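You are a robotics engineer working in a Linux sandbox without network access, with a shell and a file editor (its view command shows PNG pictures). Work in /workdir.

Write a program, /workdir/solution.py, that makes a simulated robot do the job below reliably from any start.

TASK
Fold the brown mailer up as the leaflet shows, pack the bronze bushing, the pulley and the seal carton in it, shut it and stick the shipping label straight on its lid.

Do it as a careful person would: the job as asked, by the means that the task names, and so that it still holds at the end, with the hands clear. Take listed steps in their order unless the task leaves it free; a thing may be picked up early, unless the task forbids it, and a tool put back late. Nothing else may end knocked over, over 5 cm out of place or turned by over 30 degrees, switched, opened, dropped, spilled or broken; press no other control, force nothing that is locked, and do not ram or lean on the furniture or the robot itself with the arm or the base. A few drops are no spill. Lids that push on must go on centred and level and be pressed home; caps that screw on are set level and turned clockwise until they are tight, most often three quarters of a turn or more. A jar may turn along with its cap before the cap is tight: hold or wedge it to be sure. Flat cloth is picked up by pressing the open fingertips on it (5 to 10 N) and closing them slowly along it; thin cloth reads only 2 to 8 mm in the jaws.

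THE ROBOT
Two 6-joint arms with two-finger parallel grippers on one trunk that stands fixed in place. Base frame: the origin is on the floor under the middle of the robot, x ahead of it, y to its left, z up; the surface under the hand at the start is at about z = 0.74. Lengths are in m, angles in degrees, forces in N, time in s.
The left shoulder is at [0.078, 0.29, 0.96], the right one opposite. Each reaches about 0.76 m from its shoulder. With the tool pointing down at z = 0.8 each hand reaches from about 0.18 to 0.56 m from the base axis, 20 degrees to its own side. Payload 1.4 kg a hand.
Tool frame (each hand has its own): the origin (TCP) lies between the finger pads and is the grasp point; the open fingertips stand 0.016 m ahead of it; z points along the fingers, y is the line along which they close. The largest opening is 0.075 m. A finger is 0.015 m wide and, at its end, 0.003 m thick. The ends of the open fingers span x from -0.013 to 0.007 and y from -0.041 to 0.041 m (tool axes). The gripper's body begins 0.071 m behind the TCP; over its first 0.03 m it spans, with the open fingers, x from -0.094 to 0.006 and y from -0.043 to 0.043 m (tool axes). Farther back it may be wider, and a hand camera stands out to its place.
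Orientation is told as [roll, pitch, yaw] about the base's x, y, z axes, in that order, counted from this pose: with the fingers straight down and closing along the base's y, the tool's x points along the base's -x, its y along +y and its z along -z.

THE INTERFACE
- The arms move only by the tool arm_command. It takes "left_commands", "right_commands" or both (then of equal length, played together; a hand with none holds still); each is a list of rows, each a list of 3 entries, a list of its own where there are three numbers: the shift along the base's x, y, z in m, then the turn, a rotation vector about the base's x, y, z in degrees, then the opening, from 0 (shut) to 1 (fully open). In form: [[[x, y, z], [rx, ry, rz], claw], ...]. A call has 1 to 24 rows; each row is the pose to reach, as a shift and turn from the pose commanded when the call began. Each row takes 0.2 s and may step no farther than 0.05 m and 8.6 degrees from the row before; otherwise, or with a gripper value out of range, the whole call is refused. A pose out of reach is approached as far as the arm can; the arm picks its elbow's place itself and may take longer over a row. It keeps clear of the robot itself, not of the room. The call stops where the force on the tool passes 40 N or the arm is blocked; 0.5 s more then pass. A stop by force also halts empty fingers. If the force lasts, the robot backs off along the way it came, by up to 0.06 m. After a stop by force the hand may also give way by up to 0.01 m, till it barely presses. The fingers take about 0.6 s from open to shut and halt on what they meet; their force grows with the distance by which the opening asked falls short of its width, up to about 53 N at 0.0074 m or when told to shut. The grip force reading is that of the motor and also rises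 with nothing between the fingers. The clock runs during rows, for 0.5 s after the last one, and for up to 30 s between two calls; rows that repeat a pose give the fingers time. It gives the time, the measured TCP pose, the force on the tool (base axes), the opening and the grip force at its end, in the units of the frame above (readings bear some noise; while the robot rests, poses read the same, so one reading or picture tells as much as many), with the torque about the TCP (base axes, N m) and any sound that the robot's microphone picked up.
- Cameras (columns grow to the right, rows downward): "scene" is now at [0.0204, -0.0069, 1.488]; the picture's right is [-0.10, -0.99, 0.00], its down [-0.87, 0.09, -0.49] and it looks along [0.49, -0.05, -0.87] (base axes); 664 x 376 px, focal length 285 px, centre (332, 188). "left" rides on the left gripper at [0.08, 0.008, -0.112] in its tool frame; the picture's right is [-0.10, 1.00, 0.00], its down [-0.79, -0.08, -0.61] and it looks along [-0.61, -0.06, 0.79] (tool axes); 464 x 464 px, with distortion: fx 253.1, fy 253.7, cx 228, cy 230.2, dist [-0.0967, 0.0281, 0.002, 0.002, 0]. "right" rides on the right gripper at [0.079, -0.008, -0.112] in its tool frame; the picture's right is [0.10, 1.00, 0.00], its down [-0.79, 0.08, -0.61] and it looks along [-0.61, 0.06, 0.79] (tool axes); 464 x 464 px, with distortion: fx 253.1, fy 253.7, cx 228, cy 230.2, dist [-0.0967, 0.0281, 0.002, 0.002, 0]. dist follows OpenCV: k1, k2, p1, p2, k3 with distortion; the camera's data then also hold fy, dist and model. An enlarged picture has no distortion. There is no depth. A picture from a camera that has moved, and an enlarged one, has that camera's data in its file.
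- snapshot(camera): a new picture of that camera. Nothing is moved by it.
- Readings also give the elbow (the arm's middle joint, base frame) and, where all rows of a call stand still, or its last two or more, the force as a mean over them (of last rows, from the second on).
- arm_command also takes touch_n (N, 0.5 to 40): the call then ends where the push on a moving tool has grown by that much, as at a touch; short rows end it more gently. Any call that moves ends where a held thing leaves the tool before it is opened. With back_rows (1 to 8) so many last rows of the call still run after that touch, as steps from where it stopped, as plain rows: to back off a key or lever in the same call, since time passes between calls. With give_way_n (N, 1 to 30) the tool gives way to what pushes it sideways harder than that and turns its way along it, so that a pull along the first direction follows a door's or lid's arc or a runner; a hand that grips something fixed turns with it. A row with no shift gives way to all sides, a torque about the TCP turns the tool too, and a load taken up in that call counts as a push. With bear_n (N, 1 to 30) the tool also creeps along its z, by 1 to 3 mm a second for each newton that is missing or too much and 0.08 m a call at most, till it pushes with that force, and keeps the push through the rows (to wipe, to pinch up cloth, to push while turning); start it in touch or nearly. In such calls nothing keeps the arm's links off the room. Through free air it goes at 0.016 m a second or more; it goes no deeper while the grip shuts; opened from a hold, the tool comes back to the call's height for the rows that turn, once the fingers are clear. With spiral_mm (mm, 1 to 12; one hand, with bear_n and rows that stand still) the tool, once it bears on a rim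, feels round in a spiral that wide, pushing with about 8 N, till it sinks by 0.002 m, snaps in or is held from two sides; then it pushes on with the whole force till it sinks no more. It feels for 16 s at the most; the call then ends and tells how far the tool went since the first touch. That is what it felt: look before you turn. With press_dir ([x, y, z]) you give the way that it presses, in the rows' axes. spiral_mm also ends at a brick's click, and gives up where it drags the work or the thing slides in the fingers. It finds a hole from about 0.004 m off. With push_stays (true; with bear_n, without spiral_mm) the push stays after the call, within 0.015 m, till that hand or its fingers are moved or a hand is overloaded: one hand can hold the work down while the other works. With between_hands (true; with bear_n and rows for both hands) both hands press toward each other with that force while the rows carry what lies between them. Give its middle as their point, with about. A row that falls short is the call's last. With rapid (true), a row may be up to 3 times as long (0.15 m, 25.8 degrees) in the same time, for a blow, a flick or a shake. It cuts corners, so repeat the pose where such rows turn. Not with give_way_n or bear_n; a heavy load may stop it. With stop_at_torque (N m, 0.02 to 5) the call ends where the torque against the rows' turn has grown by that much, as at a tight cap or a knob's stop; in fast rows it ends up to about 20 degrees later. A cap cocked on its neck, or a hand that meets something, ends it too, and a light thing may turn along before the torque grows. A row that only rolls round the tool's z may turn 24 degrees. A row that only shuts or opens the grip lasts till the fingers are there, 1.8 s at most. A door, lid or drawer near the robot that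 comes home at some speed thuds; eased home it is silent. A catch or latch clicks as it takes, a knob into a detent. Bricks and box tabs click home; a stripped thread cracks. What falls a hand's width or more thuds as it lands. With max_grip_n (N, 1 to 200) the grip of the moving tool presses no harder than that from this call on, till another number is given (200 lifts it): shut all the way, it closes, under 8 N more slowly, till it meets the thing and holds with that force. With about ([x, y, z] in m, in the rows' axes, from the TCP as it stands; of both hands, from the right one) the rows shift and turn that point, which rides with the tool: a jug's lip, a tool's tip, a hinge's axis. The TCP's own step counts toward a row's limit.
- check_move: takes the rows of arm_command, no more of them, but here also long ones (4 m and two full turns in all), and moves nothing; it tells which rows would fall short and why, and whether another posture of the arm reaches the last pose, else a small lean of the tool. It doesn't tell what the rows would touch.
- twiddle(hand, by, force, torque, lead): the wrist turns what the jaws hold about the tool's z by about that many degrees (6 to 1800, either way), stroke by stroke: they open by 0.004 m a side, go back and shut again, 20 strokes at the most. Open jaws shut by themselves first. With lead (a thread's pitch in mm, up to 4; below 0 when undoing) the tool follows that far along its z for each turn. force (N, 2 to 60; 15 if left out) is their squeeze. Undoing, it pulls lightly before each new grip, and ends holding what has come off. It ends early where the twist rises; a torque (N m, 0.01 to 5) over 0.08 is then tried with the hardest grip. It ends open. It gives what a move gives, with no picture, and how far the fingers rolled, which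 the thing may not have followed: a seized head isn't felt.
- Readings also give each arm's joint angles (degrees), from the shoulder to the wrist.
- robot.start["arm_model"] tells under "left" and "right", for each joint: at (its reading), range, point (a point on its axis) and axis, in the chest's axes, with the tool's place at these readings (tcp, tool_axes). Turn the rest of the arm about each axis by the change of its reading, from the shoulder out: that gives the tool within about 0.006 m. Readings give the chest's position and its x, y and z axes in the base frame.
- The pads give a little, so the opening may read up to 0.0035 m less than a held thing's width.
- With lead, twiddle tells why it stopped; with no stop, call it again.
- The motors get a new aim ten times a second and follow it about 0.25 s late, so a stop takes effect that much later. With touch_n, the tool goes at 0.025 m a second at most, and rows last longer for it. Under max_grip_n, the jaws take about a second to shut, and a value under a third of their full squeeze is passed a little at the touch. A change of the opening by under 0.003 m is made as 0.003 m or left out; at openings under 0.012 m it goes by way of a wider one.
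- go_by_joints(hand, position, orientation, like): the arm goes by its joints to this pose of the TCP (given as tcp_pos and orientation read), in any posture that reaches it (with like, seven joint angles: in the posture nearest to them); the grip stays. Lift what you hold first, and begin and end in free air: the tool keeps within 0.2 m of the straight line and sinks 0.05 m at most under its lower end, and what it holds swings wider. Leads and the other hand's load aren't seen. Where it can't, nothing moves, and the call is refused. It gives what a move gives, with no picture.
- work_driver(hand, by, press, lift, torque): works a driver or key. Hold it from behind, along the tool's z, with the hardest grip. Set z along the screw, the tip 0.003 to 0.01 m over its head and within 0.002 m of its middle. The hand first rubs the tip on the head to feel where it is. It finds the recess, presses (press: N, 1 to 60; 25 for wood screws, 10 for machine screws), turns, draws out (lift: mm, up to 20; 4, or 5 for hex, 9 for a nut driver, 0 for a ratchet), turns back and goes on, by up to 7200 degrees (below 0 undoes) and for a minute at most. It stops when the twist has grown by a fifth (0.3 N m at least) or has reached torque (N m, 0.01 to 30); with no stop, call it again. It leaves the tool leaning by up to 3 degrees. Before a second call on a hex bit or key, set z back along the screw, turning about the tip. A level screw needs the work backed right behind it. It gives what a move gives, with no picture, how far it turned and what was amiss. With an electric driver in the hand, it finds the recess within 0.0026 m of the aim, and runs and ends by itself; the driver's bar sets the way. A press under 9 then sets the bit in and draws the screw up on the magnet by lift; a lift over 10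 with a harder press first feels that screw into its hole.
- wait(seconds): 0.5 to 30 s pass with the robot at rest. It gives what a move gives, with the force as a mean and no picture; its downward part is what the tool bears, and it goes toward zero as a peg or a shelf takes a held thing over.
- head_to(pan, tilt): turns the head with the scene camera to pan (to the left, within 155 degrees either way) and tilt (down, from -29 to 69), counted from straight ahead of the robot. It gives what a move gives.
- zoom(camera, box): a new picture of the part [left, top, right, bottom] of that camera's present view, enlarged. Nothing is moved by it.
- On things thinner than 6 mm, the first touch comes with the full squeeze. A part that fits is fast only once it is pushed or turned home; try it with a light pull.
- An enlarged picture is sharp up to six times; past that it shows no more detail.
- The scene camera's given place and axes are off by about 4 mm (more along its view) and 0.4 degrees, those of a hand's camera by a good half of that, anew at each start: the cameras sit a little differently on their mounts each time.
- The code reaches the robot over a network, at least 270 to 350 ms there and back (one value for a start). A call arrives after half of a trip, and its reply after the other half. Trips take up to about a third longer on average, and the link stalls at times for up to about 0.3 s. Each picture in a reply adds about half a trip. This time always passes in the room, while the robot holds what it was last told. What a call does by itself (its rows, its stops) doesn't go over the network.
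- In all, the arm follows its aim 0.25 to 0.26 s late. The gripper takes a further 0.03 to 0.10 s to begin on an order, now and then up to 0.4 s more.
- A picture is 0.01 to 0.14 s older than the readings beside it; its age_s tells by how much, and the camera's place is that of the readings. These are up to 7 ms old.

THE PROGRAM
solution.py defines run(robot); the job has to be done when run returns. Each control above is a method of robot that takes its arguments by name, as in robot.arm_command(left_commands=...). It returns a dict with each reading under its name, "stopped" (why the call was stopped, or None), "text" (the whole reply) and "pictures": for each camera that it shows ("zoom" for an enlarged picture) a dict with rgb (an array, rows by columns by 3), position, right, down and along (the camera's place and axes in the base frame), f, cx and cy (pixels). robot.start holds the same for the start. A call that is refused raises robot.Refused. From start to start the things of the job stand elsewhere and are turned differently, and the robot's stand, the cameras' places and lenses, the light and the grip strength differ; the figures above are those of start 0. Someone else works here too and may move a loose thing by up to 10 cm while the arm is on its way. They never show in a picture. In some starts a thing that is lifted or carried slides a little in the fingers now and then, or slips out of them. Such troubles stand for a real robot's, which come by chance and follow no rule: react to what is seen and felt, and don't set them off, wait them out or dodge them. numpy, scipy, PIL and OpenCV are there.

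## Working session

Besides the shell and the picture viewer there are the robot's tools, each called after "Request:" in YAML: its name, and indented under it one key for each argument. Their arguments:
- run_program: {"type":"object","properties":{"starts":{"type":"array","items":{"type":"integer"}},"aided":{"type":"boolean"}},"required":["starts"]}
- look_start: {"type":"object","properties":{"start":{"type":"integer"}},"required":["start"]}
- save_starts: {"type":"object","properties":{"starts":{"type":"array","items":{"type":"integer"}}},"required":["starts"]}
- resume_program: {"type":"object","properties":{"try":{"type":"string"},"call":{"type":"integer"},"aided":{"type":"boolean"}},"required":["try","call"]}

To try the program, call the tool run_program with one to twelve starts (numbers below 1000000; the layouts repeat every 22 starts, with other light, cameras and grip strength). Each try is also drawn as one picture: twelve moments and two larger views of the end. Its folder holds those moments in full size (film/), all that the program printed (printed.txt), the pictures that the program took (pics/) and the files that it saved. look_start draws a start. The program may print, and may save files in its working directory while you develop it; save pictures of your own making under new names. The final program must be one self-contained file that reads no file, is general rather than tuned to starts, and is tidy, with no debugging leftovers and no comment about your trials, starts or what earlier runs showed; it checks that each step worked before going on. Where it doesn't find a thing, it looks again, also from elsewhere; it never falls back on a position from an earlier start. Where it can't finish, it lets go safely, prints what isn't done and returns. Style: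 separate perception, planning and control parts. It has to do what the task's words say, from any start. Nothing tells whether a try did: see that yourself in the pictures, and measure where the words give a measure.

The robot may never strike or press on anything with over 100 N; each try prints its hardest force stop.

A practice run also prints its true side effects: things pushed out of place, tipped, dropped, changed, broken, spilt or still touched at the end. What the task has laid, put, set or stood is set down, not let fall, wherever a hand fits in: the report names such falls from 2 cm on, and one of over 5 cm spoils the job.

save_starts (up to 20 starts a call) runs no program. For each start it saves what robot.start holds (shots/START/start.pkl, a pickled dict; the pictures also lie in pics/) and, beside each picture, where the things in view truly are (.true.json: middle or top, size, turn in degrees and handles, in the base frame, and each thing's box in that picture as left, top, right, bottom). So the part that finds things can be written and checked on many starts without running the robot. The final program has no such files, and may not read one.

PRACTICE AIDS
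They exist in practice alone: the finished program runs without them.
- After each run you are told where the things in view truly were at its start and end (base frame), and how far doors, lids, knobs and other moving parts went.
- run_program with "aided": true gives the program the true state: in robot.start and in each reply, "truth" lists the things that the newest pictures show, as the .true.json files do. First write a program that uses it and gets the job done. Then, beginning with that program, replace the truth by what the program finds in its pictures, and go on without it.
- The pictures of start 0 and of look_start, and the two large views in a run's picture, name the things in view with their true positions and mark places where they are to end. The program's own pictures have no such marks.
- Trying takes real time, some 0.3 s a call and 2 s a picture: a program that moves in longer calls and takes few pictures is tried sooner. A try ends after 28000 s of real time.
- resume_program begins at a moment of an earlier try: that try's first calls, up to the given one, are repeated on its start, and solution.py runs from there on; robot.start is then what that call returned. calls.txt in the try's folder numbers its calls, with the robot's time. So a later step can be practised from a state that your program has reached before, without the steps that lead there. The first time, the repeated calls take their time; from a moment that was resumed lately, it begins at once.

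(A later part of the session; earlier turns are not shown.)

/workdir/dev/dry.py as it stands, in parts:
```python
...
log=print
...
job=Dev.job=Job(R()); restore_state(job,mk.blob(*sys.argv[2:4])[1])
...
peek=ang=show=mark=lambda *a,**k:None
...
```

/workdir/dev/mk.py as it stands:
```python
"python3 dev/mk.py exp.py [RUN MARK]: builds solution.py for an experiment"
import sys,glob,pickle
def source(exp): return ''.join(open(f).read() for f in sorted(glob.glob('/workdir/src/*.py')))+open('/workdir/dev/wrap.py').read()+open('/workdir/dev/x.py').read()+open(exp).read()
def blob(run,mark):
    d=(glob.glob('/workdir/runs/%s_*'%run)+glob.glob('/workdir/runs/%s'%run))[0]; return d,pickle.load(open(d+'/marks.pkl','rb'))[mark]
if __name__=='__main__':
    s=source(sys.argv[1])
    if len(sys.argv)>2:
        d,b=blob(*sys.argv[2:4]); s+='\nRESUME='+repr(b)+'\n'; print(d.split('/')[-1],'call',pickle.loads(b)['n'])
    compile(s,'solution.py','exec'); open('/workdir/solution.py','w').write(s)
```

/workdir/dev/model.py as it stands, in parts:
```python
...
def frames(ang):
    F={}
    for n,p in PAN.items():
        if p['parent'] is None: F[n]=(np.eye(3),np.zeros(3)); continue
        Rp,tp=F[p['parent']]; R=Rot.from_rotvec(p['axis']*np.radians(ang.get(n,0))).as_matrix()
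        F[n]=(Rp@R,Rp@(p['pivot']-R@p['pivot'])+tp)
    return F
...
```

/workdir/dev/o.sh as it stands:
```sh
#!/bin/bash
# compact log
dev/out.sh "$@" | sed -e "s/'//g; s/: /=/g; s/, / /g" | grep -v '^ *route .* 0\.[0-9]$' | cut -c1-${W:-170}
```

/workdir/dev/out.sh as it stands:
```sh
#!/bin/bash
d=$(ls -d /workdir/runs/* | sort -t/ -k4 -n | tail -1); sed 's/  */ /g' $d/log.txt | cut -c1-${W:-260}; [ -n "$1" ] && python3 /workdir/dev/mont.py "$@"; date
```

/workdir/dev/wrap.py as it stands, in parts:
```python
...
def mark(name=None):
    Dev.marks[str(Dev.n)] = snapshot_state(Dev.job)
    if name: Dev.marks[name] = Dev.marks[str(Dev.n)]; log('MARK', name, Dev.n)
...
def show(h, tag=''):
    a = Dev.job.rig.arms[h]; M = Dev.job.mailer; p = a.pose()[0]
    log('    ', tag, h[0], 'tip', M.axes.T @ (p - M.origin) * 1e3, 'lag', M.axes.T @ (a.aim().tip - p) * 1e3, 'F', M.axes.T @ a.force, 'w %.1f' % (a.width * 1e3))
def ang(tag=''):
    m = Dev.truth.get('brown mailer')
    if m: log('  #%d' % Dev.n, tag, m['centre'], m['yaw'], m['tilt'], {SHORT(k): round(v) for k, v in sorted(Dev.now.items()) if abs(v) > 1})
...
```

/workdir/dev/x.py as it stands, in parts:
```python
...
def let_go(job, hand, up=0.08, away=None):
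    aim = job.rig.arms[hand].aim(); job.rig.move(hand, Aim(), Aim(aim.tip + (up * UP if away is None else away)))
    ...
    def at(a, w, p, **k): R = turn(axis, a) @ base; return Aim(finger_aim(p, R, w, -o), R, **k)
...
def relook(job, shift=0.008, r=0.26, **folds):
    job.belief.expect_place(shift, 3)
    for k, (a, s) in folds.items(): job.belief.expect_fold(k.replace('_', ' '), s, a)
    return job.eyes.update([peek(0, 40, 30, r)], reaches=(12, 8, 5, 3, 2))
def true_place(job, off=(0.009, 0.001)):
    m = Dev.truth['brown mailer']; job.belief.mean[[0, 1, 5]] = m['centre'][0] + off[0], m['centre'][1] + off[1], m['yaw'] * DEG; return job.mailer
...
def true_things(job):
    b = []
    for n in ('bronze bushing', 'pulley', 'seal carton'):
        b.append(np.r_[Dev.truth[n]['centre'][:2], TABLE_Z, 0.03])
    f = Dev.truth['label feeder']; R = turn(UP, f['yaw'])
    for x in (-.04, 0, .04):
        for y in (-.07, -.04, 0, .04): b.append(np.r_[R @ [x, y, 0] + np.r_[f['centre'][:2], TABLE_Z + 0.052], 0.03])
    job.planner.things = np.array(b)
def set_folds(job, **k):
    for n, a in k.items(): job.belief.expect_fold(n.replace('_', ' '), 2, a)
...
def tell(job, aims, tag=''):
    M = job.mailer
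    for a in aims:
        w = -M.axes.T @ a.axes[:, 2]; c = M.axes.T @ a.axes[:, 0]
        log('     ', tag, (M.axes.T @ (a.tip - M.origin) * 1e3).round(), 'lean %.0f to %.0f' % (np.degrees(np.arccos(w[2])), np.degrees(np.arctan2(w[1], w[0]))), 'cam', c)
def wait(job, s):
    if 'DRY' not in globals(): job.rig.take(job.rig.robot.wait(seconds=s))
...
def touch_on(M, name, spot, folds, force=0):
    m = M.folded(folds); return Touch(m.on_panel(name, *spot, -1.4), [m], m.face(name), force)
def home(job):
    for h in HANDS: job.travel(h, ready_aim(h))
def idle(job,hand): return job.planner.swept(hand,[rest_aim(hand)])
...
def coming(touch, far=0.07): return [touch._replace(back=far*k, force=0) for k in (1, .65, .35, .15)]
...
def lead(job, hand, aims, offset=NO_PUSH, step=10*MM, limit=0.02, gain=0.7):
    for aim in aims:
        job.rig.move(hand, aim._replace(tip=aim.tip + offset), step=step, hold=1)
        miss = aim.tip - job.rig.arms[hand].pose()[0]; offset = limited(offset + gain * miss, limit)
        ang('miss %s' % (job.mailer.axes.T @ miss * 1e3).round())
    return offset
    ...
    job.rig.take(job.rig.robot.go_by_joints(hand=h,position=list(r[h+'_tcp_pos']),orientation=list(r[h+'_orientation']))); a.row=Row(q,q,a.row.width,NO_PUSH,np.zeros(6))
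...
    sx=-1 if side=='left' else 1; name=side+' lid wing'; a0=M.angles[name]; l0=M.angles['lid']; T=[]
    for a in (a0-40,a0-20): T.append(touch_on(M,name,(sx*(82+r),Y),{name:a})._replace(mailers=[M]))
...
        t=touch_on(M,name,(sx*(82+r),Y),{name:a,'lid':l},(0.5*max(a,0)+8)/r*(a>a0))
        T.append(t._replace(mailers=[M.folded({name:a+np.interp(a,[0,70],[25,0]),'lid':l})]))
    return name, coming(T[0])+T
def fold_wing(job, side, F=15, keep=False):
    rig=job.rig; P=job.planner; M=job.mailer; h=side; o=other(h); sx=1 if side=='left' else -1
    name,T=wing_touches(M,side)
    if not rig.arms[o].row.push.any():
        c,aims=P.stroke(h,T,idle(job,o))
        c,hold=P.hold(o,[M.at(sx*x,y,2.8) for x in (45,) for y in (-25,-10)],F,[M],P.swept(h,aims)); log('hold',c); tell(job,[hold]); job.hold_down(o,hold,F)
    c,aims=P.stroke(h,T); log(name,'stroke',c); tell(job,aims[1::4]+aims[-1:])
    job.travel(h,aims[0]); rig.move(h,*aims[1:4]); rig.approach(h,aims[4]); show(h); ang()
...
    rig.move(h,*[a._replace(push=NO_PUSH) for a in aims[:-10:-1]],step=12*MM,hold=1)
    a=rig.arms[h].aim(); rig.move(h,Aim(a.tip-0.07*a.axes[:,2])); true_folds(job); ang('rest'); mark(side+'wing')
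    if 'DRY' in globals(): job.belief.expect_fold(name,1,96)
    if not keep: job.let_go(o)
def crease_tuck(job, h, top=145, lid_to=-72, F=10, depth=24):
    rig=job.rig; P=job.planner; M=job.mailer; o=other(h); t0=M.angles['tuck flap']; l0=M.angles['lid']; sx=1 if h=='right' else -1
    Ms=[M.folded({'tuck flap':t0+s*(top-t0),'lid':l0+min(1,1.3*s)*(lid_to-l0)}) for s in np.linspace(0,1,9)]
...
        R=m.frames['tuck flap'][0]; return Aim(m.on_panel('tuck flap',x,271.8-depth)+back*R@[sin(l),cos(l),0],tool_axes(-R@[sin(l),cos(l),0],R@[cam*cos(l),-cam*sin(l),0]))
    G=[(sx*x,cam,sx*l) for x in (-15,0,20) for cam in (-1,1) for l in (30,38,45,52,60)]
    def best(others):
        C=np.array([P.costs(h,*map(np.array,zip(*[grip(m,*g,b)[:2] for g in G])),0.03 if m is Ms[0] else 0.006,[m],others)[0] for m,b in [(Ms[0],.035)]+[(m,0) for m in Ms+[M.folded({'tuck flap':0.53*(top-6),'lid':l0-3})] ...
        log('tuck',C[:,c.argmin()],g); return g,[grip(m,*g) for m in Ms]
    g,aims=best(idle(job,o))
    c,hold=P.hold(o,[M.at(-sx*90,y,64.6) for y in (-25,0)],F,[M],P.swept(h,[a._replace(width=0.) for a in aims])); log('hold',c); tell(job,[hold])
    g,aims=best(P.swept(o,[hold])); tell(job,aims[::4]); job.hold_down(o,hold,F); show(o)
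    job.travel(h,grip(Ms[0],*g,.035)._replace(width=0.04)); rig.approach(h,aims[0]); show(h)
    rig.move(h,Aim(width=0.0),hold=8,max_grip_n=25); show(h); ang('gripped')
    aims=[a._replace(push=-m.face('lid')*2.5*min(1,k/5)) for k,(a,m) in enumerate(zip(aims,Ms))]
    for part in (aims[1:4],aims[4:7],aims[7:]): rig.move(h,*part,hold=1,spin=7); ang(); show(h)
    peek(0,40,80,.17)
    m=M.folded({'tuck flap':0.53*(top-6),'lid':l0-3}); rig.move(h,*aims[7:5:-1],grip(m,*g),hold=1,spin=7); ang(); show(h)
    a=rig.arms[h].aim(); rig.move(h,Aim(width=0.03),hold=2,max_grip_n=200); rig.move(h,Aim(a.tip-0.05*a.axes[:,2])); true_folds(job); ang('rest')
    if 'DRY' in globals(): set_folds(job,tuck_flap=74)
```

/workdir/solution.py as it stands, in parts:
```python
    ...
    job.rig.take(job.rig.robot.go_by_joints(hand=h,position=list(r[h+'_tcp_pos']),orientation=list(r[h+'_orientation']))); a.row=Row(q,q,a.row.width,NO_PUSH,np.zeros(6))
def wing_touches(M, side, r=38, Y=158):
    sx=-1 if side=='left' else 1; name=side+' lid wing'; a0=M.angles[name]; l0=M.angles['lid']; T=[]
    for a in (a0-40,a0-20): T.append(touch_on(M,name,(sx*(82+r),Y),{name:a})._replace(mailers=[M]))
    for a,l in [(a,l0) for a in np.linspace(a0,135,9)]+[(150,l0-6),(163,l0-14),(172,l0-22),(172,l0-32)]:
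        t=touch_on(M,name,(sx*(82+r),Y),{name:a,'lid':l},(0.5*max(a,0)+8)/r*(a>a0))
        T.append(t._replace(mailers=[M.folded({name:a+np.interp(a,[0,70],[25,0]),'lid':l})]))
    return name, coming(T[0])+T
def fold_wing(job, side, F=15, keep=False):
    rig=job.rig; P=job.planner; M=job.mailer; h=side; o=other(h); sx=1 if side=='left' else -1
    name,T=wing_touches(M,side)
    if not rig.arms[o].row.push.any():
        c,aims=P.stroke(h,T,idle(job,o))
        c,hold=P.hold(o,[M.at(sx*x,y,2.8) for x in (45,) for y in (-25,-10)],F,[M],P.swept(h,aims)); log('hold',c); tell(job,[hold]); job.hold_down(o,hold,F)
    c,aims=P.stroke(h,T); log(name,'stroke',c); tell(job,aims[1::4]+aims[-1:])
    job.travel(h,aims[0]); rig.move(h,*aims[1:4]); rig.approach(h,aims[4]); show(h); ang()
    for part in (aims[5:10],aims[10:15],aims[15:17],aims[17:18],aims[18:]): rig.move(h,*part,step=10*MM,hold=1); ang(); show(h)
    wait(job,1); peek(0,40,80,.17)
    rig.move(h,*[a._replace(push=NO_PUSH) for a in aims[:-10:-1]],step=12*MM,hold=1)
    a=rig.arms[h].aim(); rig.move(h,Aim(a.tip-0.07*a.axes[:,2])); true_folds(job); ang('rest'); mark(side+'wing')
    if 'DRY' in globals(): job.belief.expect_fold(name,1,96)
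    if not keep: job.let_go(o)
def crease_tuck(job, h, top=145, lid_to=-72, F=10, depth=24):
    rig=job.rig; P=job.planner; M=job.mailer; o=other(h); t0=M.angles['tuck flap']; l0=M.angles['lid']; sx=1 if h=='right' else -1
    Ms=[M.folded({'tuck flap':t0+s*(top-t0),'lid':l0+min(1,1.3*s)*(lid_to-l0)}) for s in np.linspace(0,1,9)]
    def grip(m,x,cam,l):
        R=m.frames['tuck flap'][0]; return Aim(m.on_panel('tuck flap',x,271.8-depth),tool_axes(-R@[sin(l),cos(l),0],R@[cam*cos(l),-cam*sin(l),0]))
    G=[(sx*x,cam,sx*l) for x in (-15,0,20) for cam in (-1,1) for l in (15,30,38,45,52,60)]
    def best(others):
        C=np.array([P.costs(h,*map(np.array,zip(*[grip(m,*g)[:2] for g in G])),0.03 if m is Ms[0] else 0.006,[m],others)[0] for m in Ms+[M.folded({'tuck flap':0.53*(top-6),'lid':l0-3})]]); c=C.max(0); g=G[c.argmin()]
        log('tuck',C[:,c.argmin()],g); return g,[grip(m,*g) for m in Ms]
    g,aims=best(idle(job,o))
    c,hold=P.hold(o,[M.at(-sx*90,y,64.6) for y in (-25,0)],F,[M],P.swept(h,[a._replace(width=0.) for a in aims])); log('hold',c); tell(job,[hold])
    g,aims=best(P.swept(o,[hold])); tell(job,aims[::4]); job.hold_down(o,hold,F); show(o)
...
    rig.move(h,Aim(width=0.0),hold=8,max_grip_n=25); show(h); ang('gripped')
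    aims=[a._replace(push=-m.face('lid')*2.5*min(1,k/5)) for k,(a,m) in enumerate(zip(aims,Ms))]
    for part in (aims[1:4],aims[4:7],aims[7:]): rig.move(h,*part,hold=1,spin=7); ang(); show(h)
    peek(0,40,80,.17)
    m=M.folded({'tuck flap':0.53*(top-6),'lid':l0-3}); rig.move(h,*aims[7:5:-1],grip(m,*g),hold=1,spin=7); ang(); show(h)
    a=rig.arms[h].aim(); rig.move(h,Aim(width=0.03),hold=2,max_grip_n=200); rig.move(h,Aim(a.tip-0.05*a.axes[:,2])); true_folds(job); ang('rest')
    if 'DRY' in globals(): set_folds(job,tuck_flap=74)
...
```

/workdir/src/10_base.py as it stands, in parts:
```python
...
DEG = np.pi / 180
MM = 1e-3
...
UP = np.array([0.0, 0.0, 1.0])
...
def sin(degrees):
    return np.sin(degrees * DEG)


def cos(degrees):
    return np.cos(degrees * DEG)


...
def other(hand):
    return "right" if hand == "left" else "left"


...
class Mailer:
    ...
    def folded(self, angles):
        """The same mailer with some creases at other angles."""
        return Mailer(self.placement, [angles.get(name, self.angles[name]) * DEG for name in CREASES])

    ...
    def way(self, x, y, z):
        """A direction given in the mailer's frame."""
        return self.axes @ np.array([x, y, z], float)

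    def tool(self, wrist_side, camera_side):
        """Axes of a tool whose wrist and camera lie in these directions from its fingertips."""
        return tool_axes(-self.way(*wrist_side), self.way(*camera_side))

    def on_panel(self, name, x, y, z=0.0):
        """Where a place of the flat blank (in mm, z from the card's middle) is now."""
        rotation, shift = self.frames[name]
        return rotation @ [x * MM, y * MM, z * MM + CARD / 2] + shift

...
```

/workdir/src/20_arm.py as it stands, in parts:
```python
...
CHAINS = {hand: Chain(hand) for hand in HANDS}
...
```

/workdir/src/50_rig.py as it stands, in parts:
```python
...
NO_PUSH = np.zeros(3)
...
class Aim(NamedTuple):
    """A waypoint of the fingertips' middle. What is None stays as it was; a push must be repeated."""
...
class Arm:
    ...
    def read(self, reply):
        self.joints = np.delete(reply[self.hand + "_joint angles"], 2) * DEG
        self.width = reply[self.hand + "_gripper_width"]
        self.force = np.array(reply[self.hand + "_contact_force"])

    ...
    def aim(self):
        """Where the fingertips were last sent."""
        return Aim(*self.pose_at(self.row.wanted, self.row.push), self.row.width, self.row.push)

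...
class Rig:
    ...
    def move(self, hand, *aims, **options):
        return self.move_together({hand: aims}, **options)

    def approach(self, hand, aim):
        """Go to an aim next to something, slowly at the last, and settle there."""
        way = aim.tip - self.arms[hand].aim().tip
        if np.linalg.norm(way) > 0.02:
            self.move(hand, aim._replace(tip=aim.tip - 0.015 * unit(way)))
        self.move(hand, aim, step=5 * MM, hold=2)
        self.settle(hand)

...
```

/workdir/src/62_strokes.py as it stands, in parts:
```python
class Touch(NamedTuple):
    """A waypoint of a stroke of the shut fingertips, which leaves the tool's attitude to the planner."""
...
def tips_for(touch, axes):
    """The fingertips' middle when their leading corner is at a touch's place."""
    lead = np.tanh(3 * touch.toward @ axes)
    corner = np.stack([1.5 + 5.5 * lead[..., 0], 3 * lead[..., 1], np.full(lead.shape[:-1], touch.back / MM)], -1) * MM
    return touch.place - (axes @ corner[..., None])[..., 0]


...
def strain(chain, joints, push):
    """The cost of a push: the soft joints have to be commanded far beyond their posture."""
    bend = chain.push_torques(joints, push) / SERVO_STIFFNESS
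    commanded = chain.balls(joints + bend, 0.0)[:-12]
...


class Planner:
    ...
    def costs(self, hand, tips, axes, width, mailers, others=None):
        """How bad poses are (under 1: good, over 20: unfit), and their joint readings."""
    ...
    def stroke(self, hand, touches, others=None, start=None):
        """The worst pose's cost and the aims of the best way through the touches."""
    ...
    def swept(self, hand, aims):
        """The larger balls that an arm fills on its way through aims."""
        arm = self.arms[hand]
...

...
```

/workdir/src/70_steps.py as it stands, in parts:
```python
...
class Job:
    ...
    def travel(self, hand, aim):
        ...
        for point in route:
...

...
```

Request:
resume_program:
  try: "069_start5"
  call: 345
  aided: true

```text
start 5: the program ran to its end; ended at 1009 s after 59 calls; force stops 0; side effects: none; picture: runs/070_start5/film.png
truly, at the start (base frame, m): brown mailer middle [0.353, 0.16, 0.741], turned -91.0 degrees; bronze bushing middle [0.293, 0.471, 0.749], turned 61.0 degrees; brown mailer inside top [0.357, 0.16, 0.743], turned -91.0 degrees; pulley middle [0.457, 0.446, 0.748], turned 45.0 degrees; seal carton middle [0.604, 0.357, 0.748], turned 109.0 degrees; shipping label middle [0.375, -0.267, 0.815], turned -94.0 degrees; label feeder middle [0.423, -0.27, 0.777], turned -94.0 degrees; brown mailer left front ear middle [0.274, 0.275, 0.741], turned to -0.0 degrees (shut 90.0, open 0.0); brown mailer left outer wall middle [0.356, 0.285, 0.741], turned to -0.0 degrees (shut 90.0, open 0.0); brown mailer left wall top middle [0.357, 0.32, 0.741], turned to -0.0 degrees (shut 90.0, open 0.0); brown mailer left inner wall middle [0.358, 0.354, 0.741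], turned to -0.0 degrees (shut 90.0, open 0.0); brown mailer front wall middle [0.27, 0.162, 0.741], turned to 0.0 degrees (shut 90.0, open 0.0); brown mailer left back ear middle [0.437, 0.271, 0.741], turned to 0.0 degrees (shut 90.0, open 0.0); brown mailer back wall middle [0.436, 0.158, 0.741], turned to -0.0 degrees (shut 90.0, open 0.0); brown mailer right front ear middle [0.269, 0.05, 0.741], turned to -0.0 degrees (shut 90.0, open 0.0); brown mailer left lid wing middle [0.52, 0.261, 0.741], turned to 0.0 degrees (shut 90.0, open 0.0)
truly, at the end (base frame, m): brown mailer middle [0.324, 0.045, 0.741], turned -82.0 degrees; bronze bushing middle [0.293, 0.471, 0.749], turned 61.0 degrees; brown mailer inside top [0.328, 0.046, 0.743], turned -82.0 degrees; pulley middle [0.457, 0.446, 0.748], turned 45.0 degrees; seal carton middle [0.604, 0.357, 0.748], turned 109.0 degrees; shipping label middle [0.375, -0.267, 0.815], turned -94.0 degrees; brown mailer right front ear middle [0.308, -0.048, 0.772], turned to 89.5 degrees (shut 90.0, open 0.0); brown mailer right outer wall middle [0.337, -0.048, 0.773], turned to 89.6 degrees (shut 90.0, open 0.0); brown mailer right wall top middle [0.337, -0.044, 0.805], turned to 83.1 degrees (shut 90.0, open 0.0); brown mailer right inner wall middle [0.336, -0.04, 0.775], turned to 96.2 degrees (shut 90.0, open 0.0); brown mailer right back ear middle [0.365, -0.04, 0.771], turned to 89.5 degrees (shut 90.0, open 0.0); brown mailer right lid wing middle [0.384, -0.028, 0.859], turned to 93.1 degrees (shut 90.0, open 0.0); brown mailer front wall middle [0.273, 0.037, 0.773], turned to 89.7 degrees (shut 90.0, open 0.0); brown mailer back wall middle [0.374, 0.052, 0.773], turned to 90.6 degrees (shut 90.0, open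 0.0); brown mailer lid middle [0.393, 0.055, 0.851], turned to -23.1 degrees (shut 90.0, open 0.0); brown mailer left lid wing middle [0.37, 0.156, 0.854], turned to 22.3 degrees (shut 90.0, open 0.0)
truly, parts that move: brown mailer left front ear turns from 90 (shut) to 0 (open) degrees: -0 at the start, -0 to 103.1 on the way, 89.4 at the end; brown mailer left outer wall turns from 90 (shut) to 0 (open) degrees: -0 at the start, -0.1 to 90.6 on the way, 89.6 at the end; brown mailer left wall top turns from 90 (shut) to 0 (open) degrees: -0 at the start, -0 to 98.4 on the way, 87.2 at the end; brown mailer left inner wall turns from 90 (shut) to 0 (open) degrees: -0 at the start, -0 to 110.6 on the way, 92.2 at the end; brown mailer front wall turns from 90 (shut) to 0 (open) degrees: 0 at the start, 0 to 89.7 on the way, 89.7 at the end; brown mailer left back ear turns from 90 (shut) to 0 (open) degrees: 0 at the start, 0 to 96.2 on the way, 89.5 at the end; brown mailer back wall turns from 90 (shut) to 0 (open) degrees: -0 at the start, -0 to 92.7 on the way, 90.6 at the end; brown mailer right front ear turns from 90 (shut) to 0 (open) degrees: -0 at the start, -0 to 96.7 on the way, 89.5 at the end
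```

```bash
cd /workdir && cat > dev/o2.sh <<'EOF'
#!/bin/bash
# compact log for the second half
W=400 dev/o.sh "$@" | grep -v "lean" | sed -E 's/ (lbe|lfe|rbe|rfe|lO|rO|lT|rT|lI|rI)=-?[0-9]+//g; s/\{(lbe|lfe|rbe|rfe|lO|rO|lT|rT|lI|rI)=-?[0-9]+/{/; s/\[0\.([0-9]+) (-?)0\.([0-9]+) 0\.74[0-9]*\]/\1,\2\3/' | cut -c1-130
EOF
chmod +x dev/o2.sh; dev/o2.sh 3 440 all
```

```text
shift 0.0 left -40 -1 0
 l tip [-41. -51.5 38.3] lag [ 1. -0.2 1.7] F [-0.9 -0.6 0.6] w 40.1
 l tip [-40.7 -51.7 38.2] lag [0.7 0. 1.8] F [-0.5 -0.5 0.6] w 4.2
 #351 gripped 375,135 -89.0 0 {bw=91 fw=89}
 l tip [ 59.6 -91.8 43.7] lag [ 5. -1.1 -3.7] F [-3.8 -1.3 4.4] w 2.9
 #352 moved 337,038 -90.0 0 {bw=90 fw=90}
 #354 free 337,038 -90.0 0 {bw=90 fw=90 lW=1 l=-28}
 #357 pic0 scene fit 0.81 [347. 38.9] -90.2 {fw=90 bw=91 l=-29 tf=19 lW=2}
MARK shifted 357
hold 0.1978069400787812
right lid wing stroke 0.5198481300056235
 r tip [110.1 99.3 90. ] lag [ 1.7 -0.8 -0.6] F [0.6 0.1 1.7] w 0.0
 #366 337,038 -90.0 0 {bw=90 fw=90}
 #367 337,038 -90.0 0 {bw=90 fw=90 rW=35}
 r tip [123.4 47.7 104.1] lag [-11. 2.3 9.7] F [1.5 3.5 0.4] w 0.0
 #368 337,038 -90.0 0 {bw=90 fw=90 l=-27 rW=127}
 r tip [ 68.2 46. 106.3] lag [-8.9 -0.2 7.8] F [ 4.2 -2.8 0.5] w 0.0
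 #369 337,038 -90.0 0 {bw=89 fw=90 l=-40 rW=164}
 r tip [57.7 66. 98.2] lag [-12.5 0.7 6.7] F [ 3.3 -3.7 2.3] w 0.0
 #370 337,038 -90.0 0 {bw=87 fw=90 l=-50 rW=172}
 r tip [55.1 74.4 90.2] lag [-12. 1.5 7.3] F [ 3.1 -3.9 3.1] w 0.0
 #371 337,038 -90.0 0 {bw=86 fw=90 l=-59 rW=172}
 r tip [54.7 78.7 85.1] lag [-11.7 3. 7. ] F [ 3. -5.4 4. ] w 0.0
 #375 rest 337,038 -90.0 0 {bw=89 fw=90 l=-33 rW=101}
MARK rightwing 375
 #379 pic2 scene fit 0.74 [347. 38.6] -89.9 {fw=90 bw=89 l=-33 tf=19 lW=2 rW=101}
MARK wingR 379
hold 0.2181913811337675
left lid wing stroke 0.3271411410391346
 l tip [-112.6 102.8 83.6] lag [ 0. -0.5 1.1] F [-0.2 0.9 0.6] w 0.0
 #387 337,039 -90.0 0 {bw=89 fw=90 lW=1}
 #388 338,039 -90.0 0 {bw=90 fw=90 lW=35}
 l tip [-119.7 55.8 108.2] lag [7.5 0.6 5.8] F [-1.8 4.3 -1.3] w 0.0
 #389 339,038 -92.0 0 {bw=91 fw=90 lW=45 l=-16}
 l tip [-79.5 77.6 113.1] lag [ 19.8 -24.7 1.6] F [-8.5 0.4 1.7] w 0.0
 #390 34,038 -92.0 0 {bw=91 fw=90 lW=28 l=-16 tf=21}
 l tip [-59.5 94.6 100.1] lag [ 14. -22. 3.1] F [-4.6 -1.8 1.8] w 0.0
 #391 34,038 -92.0 0 {bw=91 fw=90 lW=24 l=-16 tf=21}
 l tip [-53.7 98. 93.6] lag [ 10.2 -17.1 1.3] F [-3.9 -3.1 3. ] w 0.0
 #392 34,038 -92.0 0 {bw=91 fw=90 lW=23 l=-20 tf=21}
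 l tip [-53.5 104.6 91.6] lag [ 10.1 -18.6 -2.8] F [-5.3 -1.7 4.7] w 0.0
 #396 rest 324,045 -82.0 0 {bw=91 fw=90 lW=22 rW=93 tf=21}
MARK leftwing 396
 #400 pic4 scene fit 0.11 [347. 38.6] -89.9 {fw=90 bw=91 l=-33 tf=21 lW=22 rW=93}
MARK wings 400
tuck [0.8 0.4 0.4 0.4 0.4 0.4 0.5 0.5 0.6 0.5] (15 -1 -38)
hold 0.5858173082630318
tuck [0.8 0.4 0.4 0.4 0.4 0.4 0.5 0.5 0.6 0.5] (15 -1 -38)
 r tip [120.4 -26.6 32. ] lag [-32.3 31.7 35.2] F [-0.2 0.1 0.9] w 0.0
 route left 1 inf
Traceback (most recent call last):
 File "solution.py" line 1423 in run
 try=exp(job)
 ~~~^^^^^
 File "solution.py" line 1718 in exp
 crease_tuck(job,left,top=138); job.let_go(right); home(job); relook(job); mark(tuck)
 ~~~~~~~~~~~^^^^^^^^^^^^^^^^^^^^
 File "solution.py" line 1705 in crease_tuck
 job.travel(h,Aim(aims[0].tip-0.04*aims[0].axes[:,2],aims[0].axes,0.04)); rig.approach(h,aims[0]); show(h)
 ~~~~~~~~~~^^^^^^^^^^^^^^^^^^^^^^^^^^^^^^^^^^^^^^^^^^^^^^^^^^^^^^^^^^^^^
 File "solution.py" line 1348 in travel
 self.rig.swing({hand=point})
 ~~~~~~~~~~~~~~^^^^^^^^^^^^^^^
 File "solution.py" line 951 in swing
 raise Failure(f"the {hand} hand cannot reach {np.round(aim.tip 3)}")
<run_path>.Failure=the left hand cannot reach [0.5 0. 1. ]

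 #403 failed 324,045 -82.0 0 {bw=91 fw=90 lW=22 l=-23 rW=93}
calls 404 real 197 s
/workdir/runs/070_start5 7
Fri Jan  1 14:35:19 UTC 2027
```

```bash
cd /workdir
python3 - <<'EOF'
s=open('dev/x.py').read()
s=s.replace("def wing_touches(M, side, r=38, Y=158):","def wing_touches(M, side, r=42, Y=159):")
s=s.replace("for a,l in [(a,l0) for a in np.linspace(a0,135,9)]+[(150,l0-6),(163,l0-14),(172,l0-22),(172,l0-32)]:","for a,l in [(a,np.interp(a-a0,[0,17,50,85,135],[l0,-20,-12,-12,-26])) for a in np.linspace(a0,135,9)]+[(150,-34),(163,-42),(172,-50),(172,-54)]:")
s=s.replace("    for part in (aims[5:10],aims[10:15],aims[15:17],aims[17:18],aims[18:]): rig.move(h,*part,step=10*MM,hold=1); ang(); show(h)\n    wait(job,1); peek(0,40,80,.17)","    for part in (aims[5:8],aims[8:10],aims[10:12],aims[12:15],aims[15:17],aims[17:]): rig.move(h,*part,step=10*MM,hold=1); ang(); show(h)")
s=s.replace("C=np.array([P.costs(h,*map(np.array,zip(*[grip(m,*g)[:2] for g in G])),0.03 if m is Ms[0] else 0.006,[m],others)[0] for m in Ms+[M.folded({'tuck flap':0.53*(top-6),'lid':l0-3})]]); c=C.max(0)","C=np.array([P.costs(h,*map(np.array,zip(*[grip(m,*g,b)[:2] for g in G])),0.03 if m is Ms[0] else 0.006,[m],others)[0] for m,b in [(Ms[0],.035)]+[(m,0) for m in Ms+[M.folded({'tuck flap':0.53*(top-6),'lid':l0-3})]]]); c=C.max(0)")
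s=s.replace("""    def grip(m,x,cam,l):
        R=m.frames['tuck flap'][0]; return Aim(m.on_panel('tuck flap',x,271.8-depth),""","""    def grip(m,x,cam,l,back=0):
        R=m.frames['tuck flap'][0]; return Aim(m.on_panel('tuck flap',x,271.8-depth)+back*R@[sin(l),cos(l),0],""")
s=s.replace("Aim(aims[0].tip-0.04*aims[0].axes[:,2],aims[0].axes,0.04)","grip(Ms[0],*g,.035)._replace(width=0.04)")
s=s.replace("for l in (15,30,38,45,52,60)]","for l in (30,38,45,52,60)]")
open('dev/x.py','w').write(s)
EOF
cat > dev/e26.py <<'EOF'
def exp(job):
    true_things(job)
    fold_wing(job,'left'); home(job); relook(job); mark('wings')
    crease_tuck(job,'left',top=138); job.let_go('right'); home(job); relook(job); mark('tuck')
EOF
python3 dev/dry.py dev/e26.py 070 wingR 2>&1 | cut -c1-150 | grep -v "route.* 0\.[0-9]$" | tail -20 ;  python3 dev/mk.py dev/e26.py 070 wingR
```

```text
hold 0.20756003830859823
       [40. -9.  5.] lean 21 to -14 cam [ 0.9  0.  -0.3]
left lid wing stroke 0.28191825210095484
       [-141.  108.  122.] lean 37 to 170 cam [ 0.8 -0.3  0.6]
       [-125.   94.   90.] lean 37 to 170 cam [ 0.8 -0.3  0.6]
       [-114.   35.  111.] lean 37 to 170 cam [ 0.8 -0.3  0.6]
       [-69.  33. 115.] lean 37 to 170 cam [ 0.8 -0.3  0.6]
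       [-39.  79.  99.] lean 28 to -178 cam [ 0.8 -0.3  0.4]
       [-39.  81.  97.] lean 28 to -178 cam [ 0.8 -0.3  0.4]
tuck [0.6 0.2 1.2 1.2 1.2 1.2 1.2 1.2 1.3 1.3 1.2] (15, -1, -52)
hold 0.5422440685399361
       [93.  4. 68.] lean 36 to -105 cam [-0.8 -0.4 -0.5]
tuck [0.6 0.2 1.2 1.2 1.2 1.2 1.2 1.2 1.3 1.3 1.2] (15, -1, -52)
       [ 15. 117. 179.] lean 54 to 168 cam [-0.6 -0.2 -0.8]
       [ 15. 127. 147.] lean 54 to -166 cam [-0.6  0.3 -0.7]
       [ 15. 117. 108.] lean 75 to -145 cam [-0.6  0.7 -0.3]
   ! 408 ['left'] 1 rows gap 36 margin 51 low 168 [array([ 28.5,  13. , 124.3,  -6.1,  58.6, -60.6])]
ok 412
070_start5 call 379
```

Request:
resume_program:
  try: "070_start5"
  call: 379
  aided: true

```text
start 5: the program ran to its end; ended at 1054 s after 41 calls; force stops 0; side effects: none; picture: runs/071_start5/film.png
truly, at the start (base frame, m): brown mailer middle [0.353, 0.16, 0.741], turned -91.0 degrees; bronze bushing middle [0.293, 0.471, 0.749], turned 61.0 degrees; brown mailer inside top [0.357, 0.16, 0.743], turned -91.0 degrees; pulley middle [0.457, 0.446, 0.748], turned 45.0 degrees; seal carton middle [0.604, 0.357, 0.748], turned 109.0 degrees; shipping label middle [0.375, -0.267, 0.815], turned -94.0 degrees; label feeder middle [0.423, -0.27, 0.777], turned -94.0 degrees; brown mailer left front ear middle [0.274, 0.275, 0.741], turned to -0.0 degrees (shut 90.0, open 0.0); brown mailer left outer wall middle [0.356, 0.285, 0.741], turned to -0.0 degrees (shut 90.0, open 0.0); brown mailer left wall top middle [0.357, 0.32, 0.741], turned to -0.0 degrees (shut 90.0, open 0.0); brown mailer left inner wall middle [0.358, 0.354, 0.741], turned to -0.0 degrees (shut 90.0, open 0.0); brown mailer front wall middle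 [0.27, 0.162, 0.741], turned to 0.0 degrees (shut 90.0, open 0.0); brown mailer left back ear middle [0.437, 0.271, 0.741], turned to 0.0 degrees (shut 90.0, open 0.0); brown mailer back wall middle [0.436, 0.158, 0.741], turned to -0.0 degrees (shut 90.0, open 0.0); brown mailer right front ear middle [0.269, 0.05, 0.741], turned to -0.0 degrees (shut 90.0, open 0.0); brown mailer left lid wing middle [0.52, 0.261, 0.741], turned to 0.0 degrees (shut 90.0, open 0.0)
truly, at the end (base frame, m): brown mailer middle [0.373, 0.06, 0.741], turned -93.0 degrees; bronze bushing middle [0.293, 0.471, 0.749], turned 61.0 degrees; brown mailer inside top [0.377, 0.06, 0.743], turned -93.0 degrees; pulley middle [0.457, 0.446, 0.748], turned 45.0 degrees; seal carton middle [0.604, 0.357, 0.748], turned 109.0 degrees; shipping label middle [0.375, -0.267, 0.815], turned -94.0 degrees; label feeder middle [0.423, -0.27, 0.777], turned -94.0 degrees; brown mailer left lid wing middle [0.417, 0.138, 0.858], turned to 95.1 degrees (shut 90.0, open 0.0); brown mailer left wall top middle [0.378, 0.15, 0.805], turned to 87.8 degrees (shut 90.0, open 0.0); brown mailer left outer wall middle [0.378, 0.154, 0.773], turned to 89.6 degrees (shut 90.0, open 0.0); brown mailer left inner wall middle [0.378, 0.147, 0.774], turned to 91.5 degrees (shut 90.0, open 0.0); brown mailer tuck flap middle [0.425, 0.058, 0.922], turned to 57.3 degrees (shut 90.0, open 0.0); brown mailer lid middle [0.435, 0.057, 0.853], turned to -11.1 degrees (shut 90.0, open 0.0); brown mailer front wall middle [0.322, 0.063, 0.773], turned to 90.8 degrees (shut 90.0, open 0.0); brown mailer right wall top middle [0.369, -0.03, 0.805], turned to 84.0 degrees (shut 90.0, open 0.0); brown mailer right lid wing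 middle [0.409, -0.019, 0.858], turned to 100.2 degrees (shut 90.0, open 0.0)
truly, parts that move: brown mailer left front ear turns from 90 (shut) to 0 (open) degrees: -0 at the start, -0 to -0 on the way, -0 at the end; brown mailer left outer wall turns from 90 (shut) to 0 (open) degrees: -0 at the start, -0 to 89.6 on the way, 89.6 at the end; brown mailer left wall top turns from 90 (shut) to 0 (open) degrees: -0 at the start, -0 to 87.8 on the way, 87.8 at the end; brown mailer left inner wall turns from 90 (shut) to 0 (open) degrees: -0 at the start, -0 to 91.5 on the way, 91.5 at the end; brown mailer front wall turns from 90 (shut) to 0 (open) degrees: 0 at the start, 0 to 91.2 on the way, 90.8 at the end; brown mailer left back ear turns from 90 (shut) to 0 (open) degrees: 0 at the start, 0 to 0 on the way, 0 at the end; brown mailer back wall turns from 90 (shut) to 0 (open) degrees: -0 at the start, -0 to 91.2 on the way, 89.6 at the end; brown mailer right front ear turns from 90 (shut) to 0 (open) degrees: -0 at the start, -0 to -0 on the way, -0 at the end
```

```bash
cd /workdir && dev/o2.sh 3 440 all
```

```text
hold 0.20756003830859823
left lid wing stroke 0.28191825210095484
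 l tip [-113. 102.9 83.4] lag [-1.3 0.1 2.1] F [ 0.3 -0.8 0.6] w 0.0
 #387 335,032 -90.0 0 {bw=89 fw=90 lW=1 rW=101}
 #388 335,032 -90.0 0 {bw=90 fw=90 lW=11 rW=101}
 l tip [-124.1 63.7 104.2] lag [-2.5 -1.6 1.9] F [-0.9 4.2 -2.1] w 0.0
 #389 335,032 -90.0 0 {bw=91 fw=90 lW=37 rW=100}
 l tip [-116. 38.9 110.4] lag [ 2.4 -3.5 0.4] F [-2.8 5. -2.2] w 0.0
 #390 335,032 -90.0 0 {bw=91 fw=90 lW=73 l=-22}
 l tip [-95.7 24.7 110.6] lag [ 3. -2.6 1.9] F [-2.5 3.4 0.1] w 0.0
 #391 335,032 -90.0 0 {bw=90 fw=90 lW=125 l=-33}
 l tip [-59.2 43.7 113.3] lag [ 2. -0.6 1.7] F [-2. -4.6 0.8] w 0.0
 #392 335,032 -90.0 0 {bw=88 fw=90 lW=165 l=-42 tf=21}
 l tip [-45.8 67.8 100.7] lag [4.5 1.6 5.8] F [-2.3 -5.2 0.2] w 0.0
 #393 335,032 -90.0 0 {bw=86 fw=90 lW=172 l=-53 tf=21}
 l tip [-43.2 78.4 92.4] lag [4.5 2.9 4.4] F [-2.9 -5.7 2.8] w 0.0
 #395 rest 335,032 -90.0 0 {bw=89 fw=90 lW=95 l=-33 rW=100}
MARK leftwing 395
 #399 pic0 scene fit 0.70 [346.4 32.9] -90.0 {fw=90 bw=89 l=-33 tf=19 lW=95 rW=100}
MARK wings 399
tuck [0.3 0.2 1.2 1.2 1.2 1.2 1.2 1.2 1.3 1.3 1.2] (15 -1 -52)
hold 0.5479809292936211
tuck [0.3 0.2 1.2 1.2 1.2 1.2 1.2 1.2 1.3 1.3 1.2] (15 -1 -52)
 r tip [118.8 -31.8 32.6] lag [-25.4 36.3 35.7] F [-1. -0.2 1.3] w 0.0
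 l tip [ 15.1 115.7 179.4] lag [-0.1 1.2 0. ] F [ 0. 0.5 -1.9] w 40.1
 l tip [ 15.6 115.3 179.6] lag [-0.6 1.6 -0.1] F [ 0. 1.6 -0.1] w 2.5
 #408 gripped 335,036 -90.0 0 {bw=89 fw=90 lW=95 l=-33 rW=100 tf=18}
 #409 [0.338 0.035 0.756] -90.0 17 {bw=89 fw=90 lW=95 l=-27 rW=100 tf=56}
 l tip [ 14.9 132.4 164.4] lag [ 0.1 -6.6 -6.9] F [1.1 4.5 1.5] w 2.5
 #410 [0.314 0.036 0.775] -88.0 40 {bw=89 fw=90 lW=95 l=-24 rW=100 tf=101}
 l tip [ 8.9 130.1 118.2] lag [ 6. -2.8 4.2] F [-0.6 0.6 3.7] w 2.5
 #411 [0.325 0.034 0.782] -89.0 53 {bw=89 fw=91 lW=95 l=2 rW=100 tf=115}
 l tip [ 13.6 119.9 115. ] lag [ 1.4 -2.7 -7.2] F [-2. -1.9 10.1] w 2.7
 #413 [0.317 0.039 0.766] -89.0 26 {bw=90 fw=91 lW=95 l=-8 rW=100 tf=69}
 l tip [ 12.4 94.6 168.9] lag [ 2.5 -0.7 3.3] F [-0.2 1.2 0. ] w 2.5
 #415 rest 373,06 -93.0 0 {bw=90 fw=91 lW=95 l=-11 rW=100 tf=57}
 route left 2 9.2
 #420 pic2 scene fit 0.26 [346.4 32.9] -90.0 {fw=91 bw=90 l=-11 tf=57 lW=95 rW=100}
MARK tuck 420
calls 420 real 142 s
/workdir/runs/071_start5 4
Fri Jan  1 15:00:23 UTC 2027
```

```bash
cd /workdir
cat >> dev/x.py <<'EOF'
def plan_rim(job, hand, ys, F, mailers, others):
    P=job.planner; M=job.mailer; sx=1 if hand=='right' else -1
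    G=[(y,out,along,cam) for y in ys for out in (22,30,38) for along in (-20,-10,0,10) for cam in (-1,1)]
    A=np.array([M.tool((sx*np.tan(out*DEG),np.tan(along*DEG),1),(0,cam,0)) for _,out,along,cam in G])
    tips=np.array([tips_for(Touch(M.at(sx*89.5,g[0],65.9),None,-UP),a) for g,a in zip(G,A)])
    c,q=P.costs(hand,tips,A,0.0,mailers,others); c=c+[strain(CHAINS[hand],j,-F*UP) if v<100 else 0 for v,j in zip(c,q)]
    k=c.argmin(); log('rim',round(c[k],1),G[k]); return c[k],Aim(tips[k],A[k],0.0)
def hold_rim(job, hand, aim, F):
    rig=job.rig; M=job.mailer; sx=1 if hand=='right' else -1
    job.travel(hand,aim._replace(tip=aim.tip-0.04*aim.axes[:,2]+0.01*UP)); rig.approach(hand,aim._replace(tip=aim.tip+5*MM*UP)); show(hand,'hover')
    rig.move(hand,Aim(aim.tip-3*MM*UP),step=4*MM,hold=1); show(hand,'touch')
    rig.move(hand,Aim(aim.tip,push=M.way(-0.15*sx*F,0,-F)),hold=1); show(hand,'press')
def shut_touches(M, x, r=42):
    l0,t0=M.angles['lid'],M.angles['tuck flap']
    S=[(l0,t0,0),(max(l0+12,5),t0+3,.5),(18,t0+9,1),(29,78,1.8),(38,89,2.4),(45,99,3),(50,108,3.3),(54,112,3.5),(59,112,3.5),(64,110,3.5),(67,106,3)]
    T=[]
    for l,t,f in S:
        c=touch_on(M,'tuck flap',(x,214.2+r),{'lid':l,'tuck flap':t},f); T.append(c._replace(mailers=[M.folded({'lid':l+4,'tuck flap':t+4})]))
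    first=T[0]._replace(place=T[0].place-0.012*T[0].toward,mailers=[M])
    return coming(first,0.05)[::2]+[first]+T
def shut(job, h, F=12):
    rig=job.rig; P=job.planner; M=job.mailer; o=other(h); sx=1 if o=='right' else -1
    T=shut_touches(M,sx*20); c,aims=P.stroke(h,T,idle(job,o)); Ms=[t.mailers[0] for t in T[2::2]]+[M.folded({'lid':90,'tuck flap':92})]
    c,hold=plan_rim(job,o,(-30,-10,10),F,Ms,P.swept(h,aims))
    c,aims=P.stroke(h,T,P.swept(o,[hold])); log('shut',c); tell(job,aims[2::3]+aims[-1:])
    hold_rim(job,o,hold,F); job.travel(h,aims[0]); rig.move(h,aims[1]); rig.approach(h,aims[2]); show(h); mark('shutready')
    rig.move(h,*aims[3:6],step=10*MM,hold=1); ang(); show(h); off=NO_PUSH
    for a in aims[6:]: off=lead(job,h,[a],off); show(h)
    peek(0,0,50,.15); mark('entered')
    a=rig.arms[h].aim(); rig.move(h,Aim(a.tip+M.way(0,-.02,0)),Aim(a.tip+M.way(0,-.02,0)-0.05*a.axes[:,2]),step=8*MM,hold=2); ang('released'); peek(0,0,50,.15)
    set_folds(job,lid=66,tuck_flap=104); M=job.mailer
    T=[touch_on(M,'lid',(0,195),{'lid':l,'tuck flap':t},f) for l,t,f in ((55,104,0),(66,104,1),(78,99,3),(88,93,4),(90,92,8))]; T[0]=T[0]._replace(mailers=[M]); T=coming(T[0],.04)[::2]+T
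    c,aims=P.stroke(h,T); log('press',c); tell(job,aims[-1:]); job.travel(h,aims[0]); rig.move(h,*aims[1:4]); 
    for a in aims[4:]: rig.move(h,a,step=8*MM,hold=1); ang(); show(h)
    wait(job,2); ang(); job.let_go(h); ang('pressed'); job.let_go(o); ang(); set_folds(job,lid=88,tuck_flap=92)
EOF
cat > dev/e27.py <<'EOF'
def exp(job):
    true_things(job); true_place(job,(.0105,.001)); relook(job,.004); mark('seen')
    shut(job,'left'); home(job); relook(job); mark('shut'); wait(job,10); ang()
EOF
python3 dev/dry.py dev/e27.py 071 tuck 2>&1 | cut -c1-150 | grep -v "route.* 0\.[0-9]$" | tail -20 ;  python3 dev/mk.py dev/e27.py 071 tuck
```

```text
rim 0.4 (-10, 30, 0, -1)
shut 0.5295231251659172
       [ 20.  56. 202.] lean 19 to -109 cam [-0.6  0.7  0.2]
       [ 20. -17. 166.] lean 19 to -109 cam [-0.6  0.7  0.2]
       [ 22. -50. 101.] lean 19 to -109 cam [-0.6  0.7  0.2]
       [ 22. -48.  73.] lean 19 to -109 cam [-0.6  0.7  0.2]
       [ 22. -53.  60.] lean 19 to -109 cam [-0.6  0.7  0.2]
   ! 432 ['left'] 2 rows gap 38 margin 29 low 151 [array([ 55.4,  16.5, 121.2,  29.3, 101.6, -89.3])]
   ! 433 ['left'] 2 rows gap 38 margin 28 low 139 [array([ 55. ,  18.3, 122. ,  26.6, 101.6, -89.6])]
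   ! 434 ['left'] 1 rows gap 38 margin 28 low 132 [array([ 54.9,  19.4, 122.5,  24.8, 101.6, -89.8])]
press 0.010078355324737774
       [  2. -28.  66.] lean 6 to -130 cam [-0.8  0.5 -0. ]
   ! 440 ['left'] 4 rows gap 32 margin 30 low 175 [array([ 44.8,  26.9, 101.2,  49.2,  91.5, -80.4])]
   ! 441 ['left'] 3 rows gap 29 margin 38 low 159 [array([ 45.6,  27.6, 104.2,  45.6,  91.6, -79.6])]
   ! 442 ['left'] 2 rows gap 29 margin 39 low 145 [array([ 46.1,  28.8, 106.1,  42.5,  91.6, -79.1])]
   ! 443 ['left'] 1 rows gap 29 margin 39 low 141 [array([ 46.2,  29.1, 106.4,  41.9,  91.6, -79. ])]
   ! 444 ['left'] 7 rows gap 29 margin 30 low 142 [array([ 46.2,  20.7,  98.9,  57.8,  91.7, -79. ])]
ok 447
071_start5 call 420
```

```bash
cd /workdir && sed -i 's/def shut_touches(M, x, r=42)/def shut_touches(M, x, r=38)/; s/(59,112,3.5),(64,110,3.5),(67,106,3)\]/(59,112,3.5),(63,110,3.5)]/' dev/x.py && python3 dev/mk.py dev/e27.py 071 tuck
```

```text
071_start5 call 420
```

Request:
resume_program:
  try: "071_start5"
  call: 420
  aided: true

```text
start 5: the program ran to its end; ended at 1140 s after 39 calls; force stops 0; side effects: none; picture: runs/072_start5/film.png
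truly, at the start (base frame, m): brown mailer middle [0.353, 0.16, 0.741], turned -91.0 degrees; bronze bushing middle [0.293, 0.471, 0.749], turned 61.0 degrees; brown mailer inside top [0.357, 0.16, 0.743], turned -91.0 degrees; pulley middle [0.457, 0.446, 0.748], turned 45.0 degrees; seal carton middle [0.604, 0.357, 0.748], turned 109.0 degrees; shipping label middle [0.375, -0.267, 0.815], turned -94.0 degrees; label feeder middle [0.423, -0.27, 0.777], turned -94.0 degrees; brown mailer left front ear middle [0.274, 0.275, 0.741], turned to -0.0 degrees (shut 90.0, open 0.0); brown mailer left outer wall middle [0.356, 0.285, 0.741], turned to -0.0 degrees (shut 90.0, open 0.0); brown mailer left wall top middle [0.357, 0.32, 0.741], turned to -0.0 degrees (shut 90.0, open 0.0); brown mailer left inner wall middle [0.358, 0.354, 0.741], turned to -0.0 degrees (shut 90.0, open 0.0); brown mailer front wall middle [0.27, 0.162, 0.741], turned to 0.0 degrees (shut 90.0, open 0.0); brown mailer left back ear middle [0.437, 0.271, 0.741], turned to 0.0 degrees (shut 90.0, open 0.0); brown mailer back wall middle [0.436, 0.158, 0.741], turned to -0.0 degrees (shut 90.0, open 0.0); brown mailer right front ear middle [0.269, 0.05, 0.741], turned to -0.0 degrees (shut 90.0, open 0.0); brown mailer left lid wing middle [0.52, 0.261, 0.741], turned to 0.0 degrees (shut 90.0, open 0.0)
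truly, at the end (base frame, m): brown mailer middle [0.372, 0.052, 0.742], turned -98.0 degrees; bronze bushing middle [0.293, 0.471, 0.749], turned 61.0 degrees; brown mailer inside top [0.376, 0.052, 0.743], turned -98.0 degrees; pulley middle [0.457, 0.446, 0.748], turned 45.0 degrees; seal carton middle [0.604, 0.357, 0.748], turned 109.0 degrees; shipping label middle [0.375, -0.267, 0.815], turned -94.0 degrees; label feeder middle [0.423, -0.27, 0.777], turned -94.0 degrees; brown mailer left lid wing middle [0.4, 0.129, 0.846], turned to 95.0 degrees (shut 90.0, open 0.0); brown mailer left wall top middle [0.385, 0.141, 0.805], turned to 87.8 degrees (shut 90.0, open 0.0); brown mailer left outer wall middle [0.386, 0.145, 0.773], turned to 89.6 degrees (shut 90.0, open 0.0); brown mailer left inner wall middle [0.385, 0.138, 0.774], turned to 91.6 degrees (shut 90.0, open 0.0); brown mailer tuck flap middle [0.37, 0.053, 0.904], turned to 67.8 degrees (shut 90.0, open 0.0); brown mailer lid middle [0.411, 0.047, 0.853], turned to 16.3 degrees (shut 90.0, open 0.0); brown mailer front wall middle [0.322, 0.059, 0.773], turned to 90.5 degrees (shut 90.0, open 0.0); brown mailer right lid wing middle [0.378, -0.027, 0.846], turned to 100.2 degrees (shut 90.0, open 0.0); brown mailer right wall top middle [0.36, -0.037, 0.804], turned to 94.9 degrees (shut 90.0, open 0.0)
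truly, parts that move: brown mailer left front ear turns from 90 (shut) to 0 (open) degrees: -0 at the start, -0 to -0 on the way, -0 at the end; brown mailer left outer wall turns from 90 (shut) to 0 (open) degrees: -0 at the start, -0 to 89.6 on the way, 89.6 at the end; brown mailer left wall top turns from 90 (shut) to 0 (open) degrees: -0 at the start, -0 to 87.8 on the way, 87.8 at the end; brown mailer left inner wall turns from 90 (shut) to 0 (open) degrees: -0 at the start, -0 to 91.6 on the way, 91.6 at the end; brown mailer front wall turns from 90 (shut) to 0 (open) degrees: 0 at the start, 0 to 91 on the way, 90.5 at the end; brown mailer left back ear turns from 90 (shut) to 0 (open) degrees: 0 at the start, 0 to 0 on the way, 0 at the end; brown mailer back wall turns from 90 (shut) to 0 (open) degrees: -0 at the start, -0 to 91.2 on the way, 89.3 at the end; brown mailer right front ear turns from 90 (shut) to 0 (open) degrees: -0 at the start, -0 to -0 on the way, -0 at the end
```

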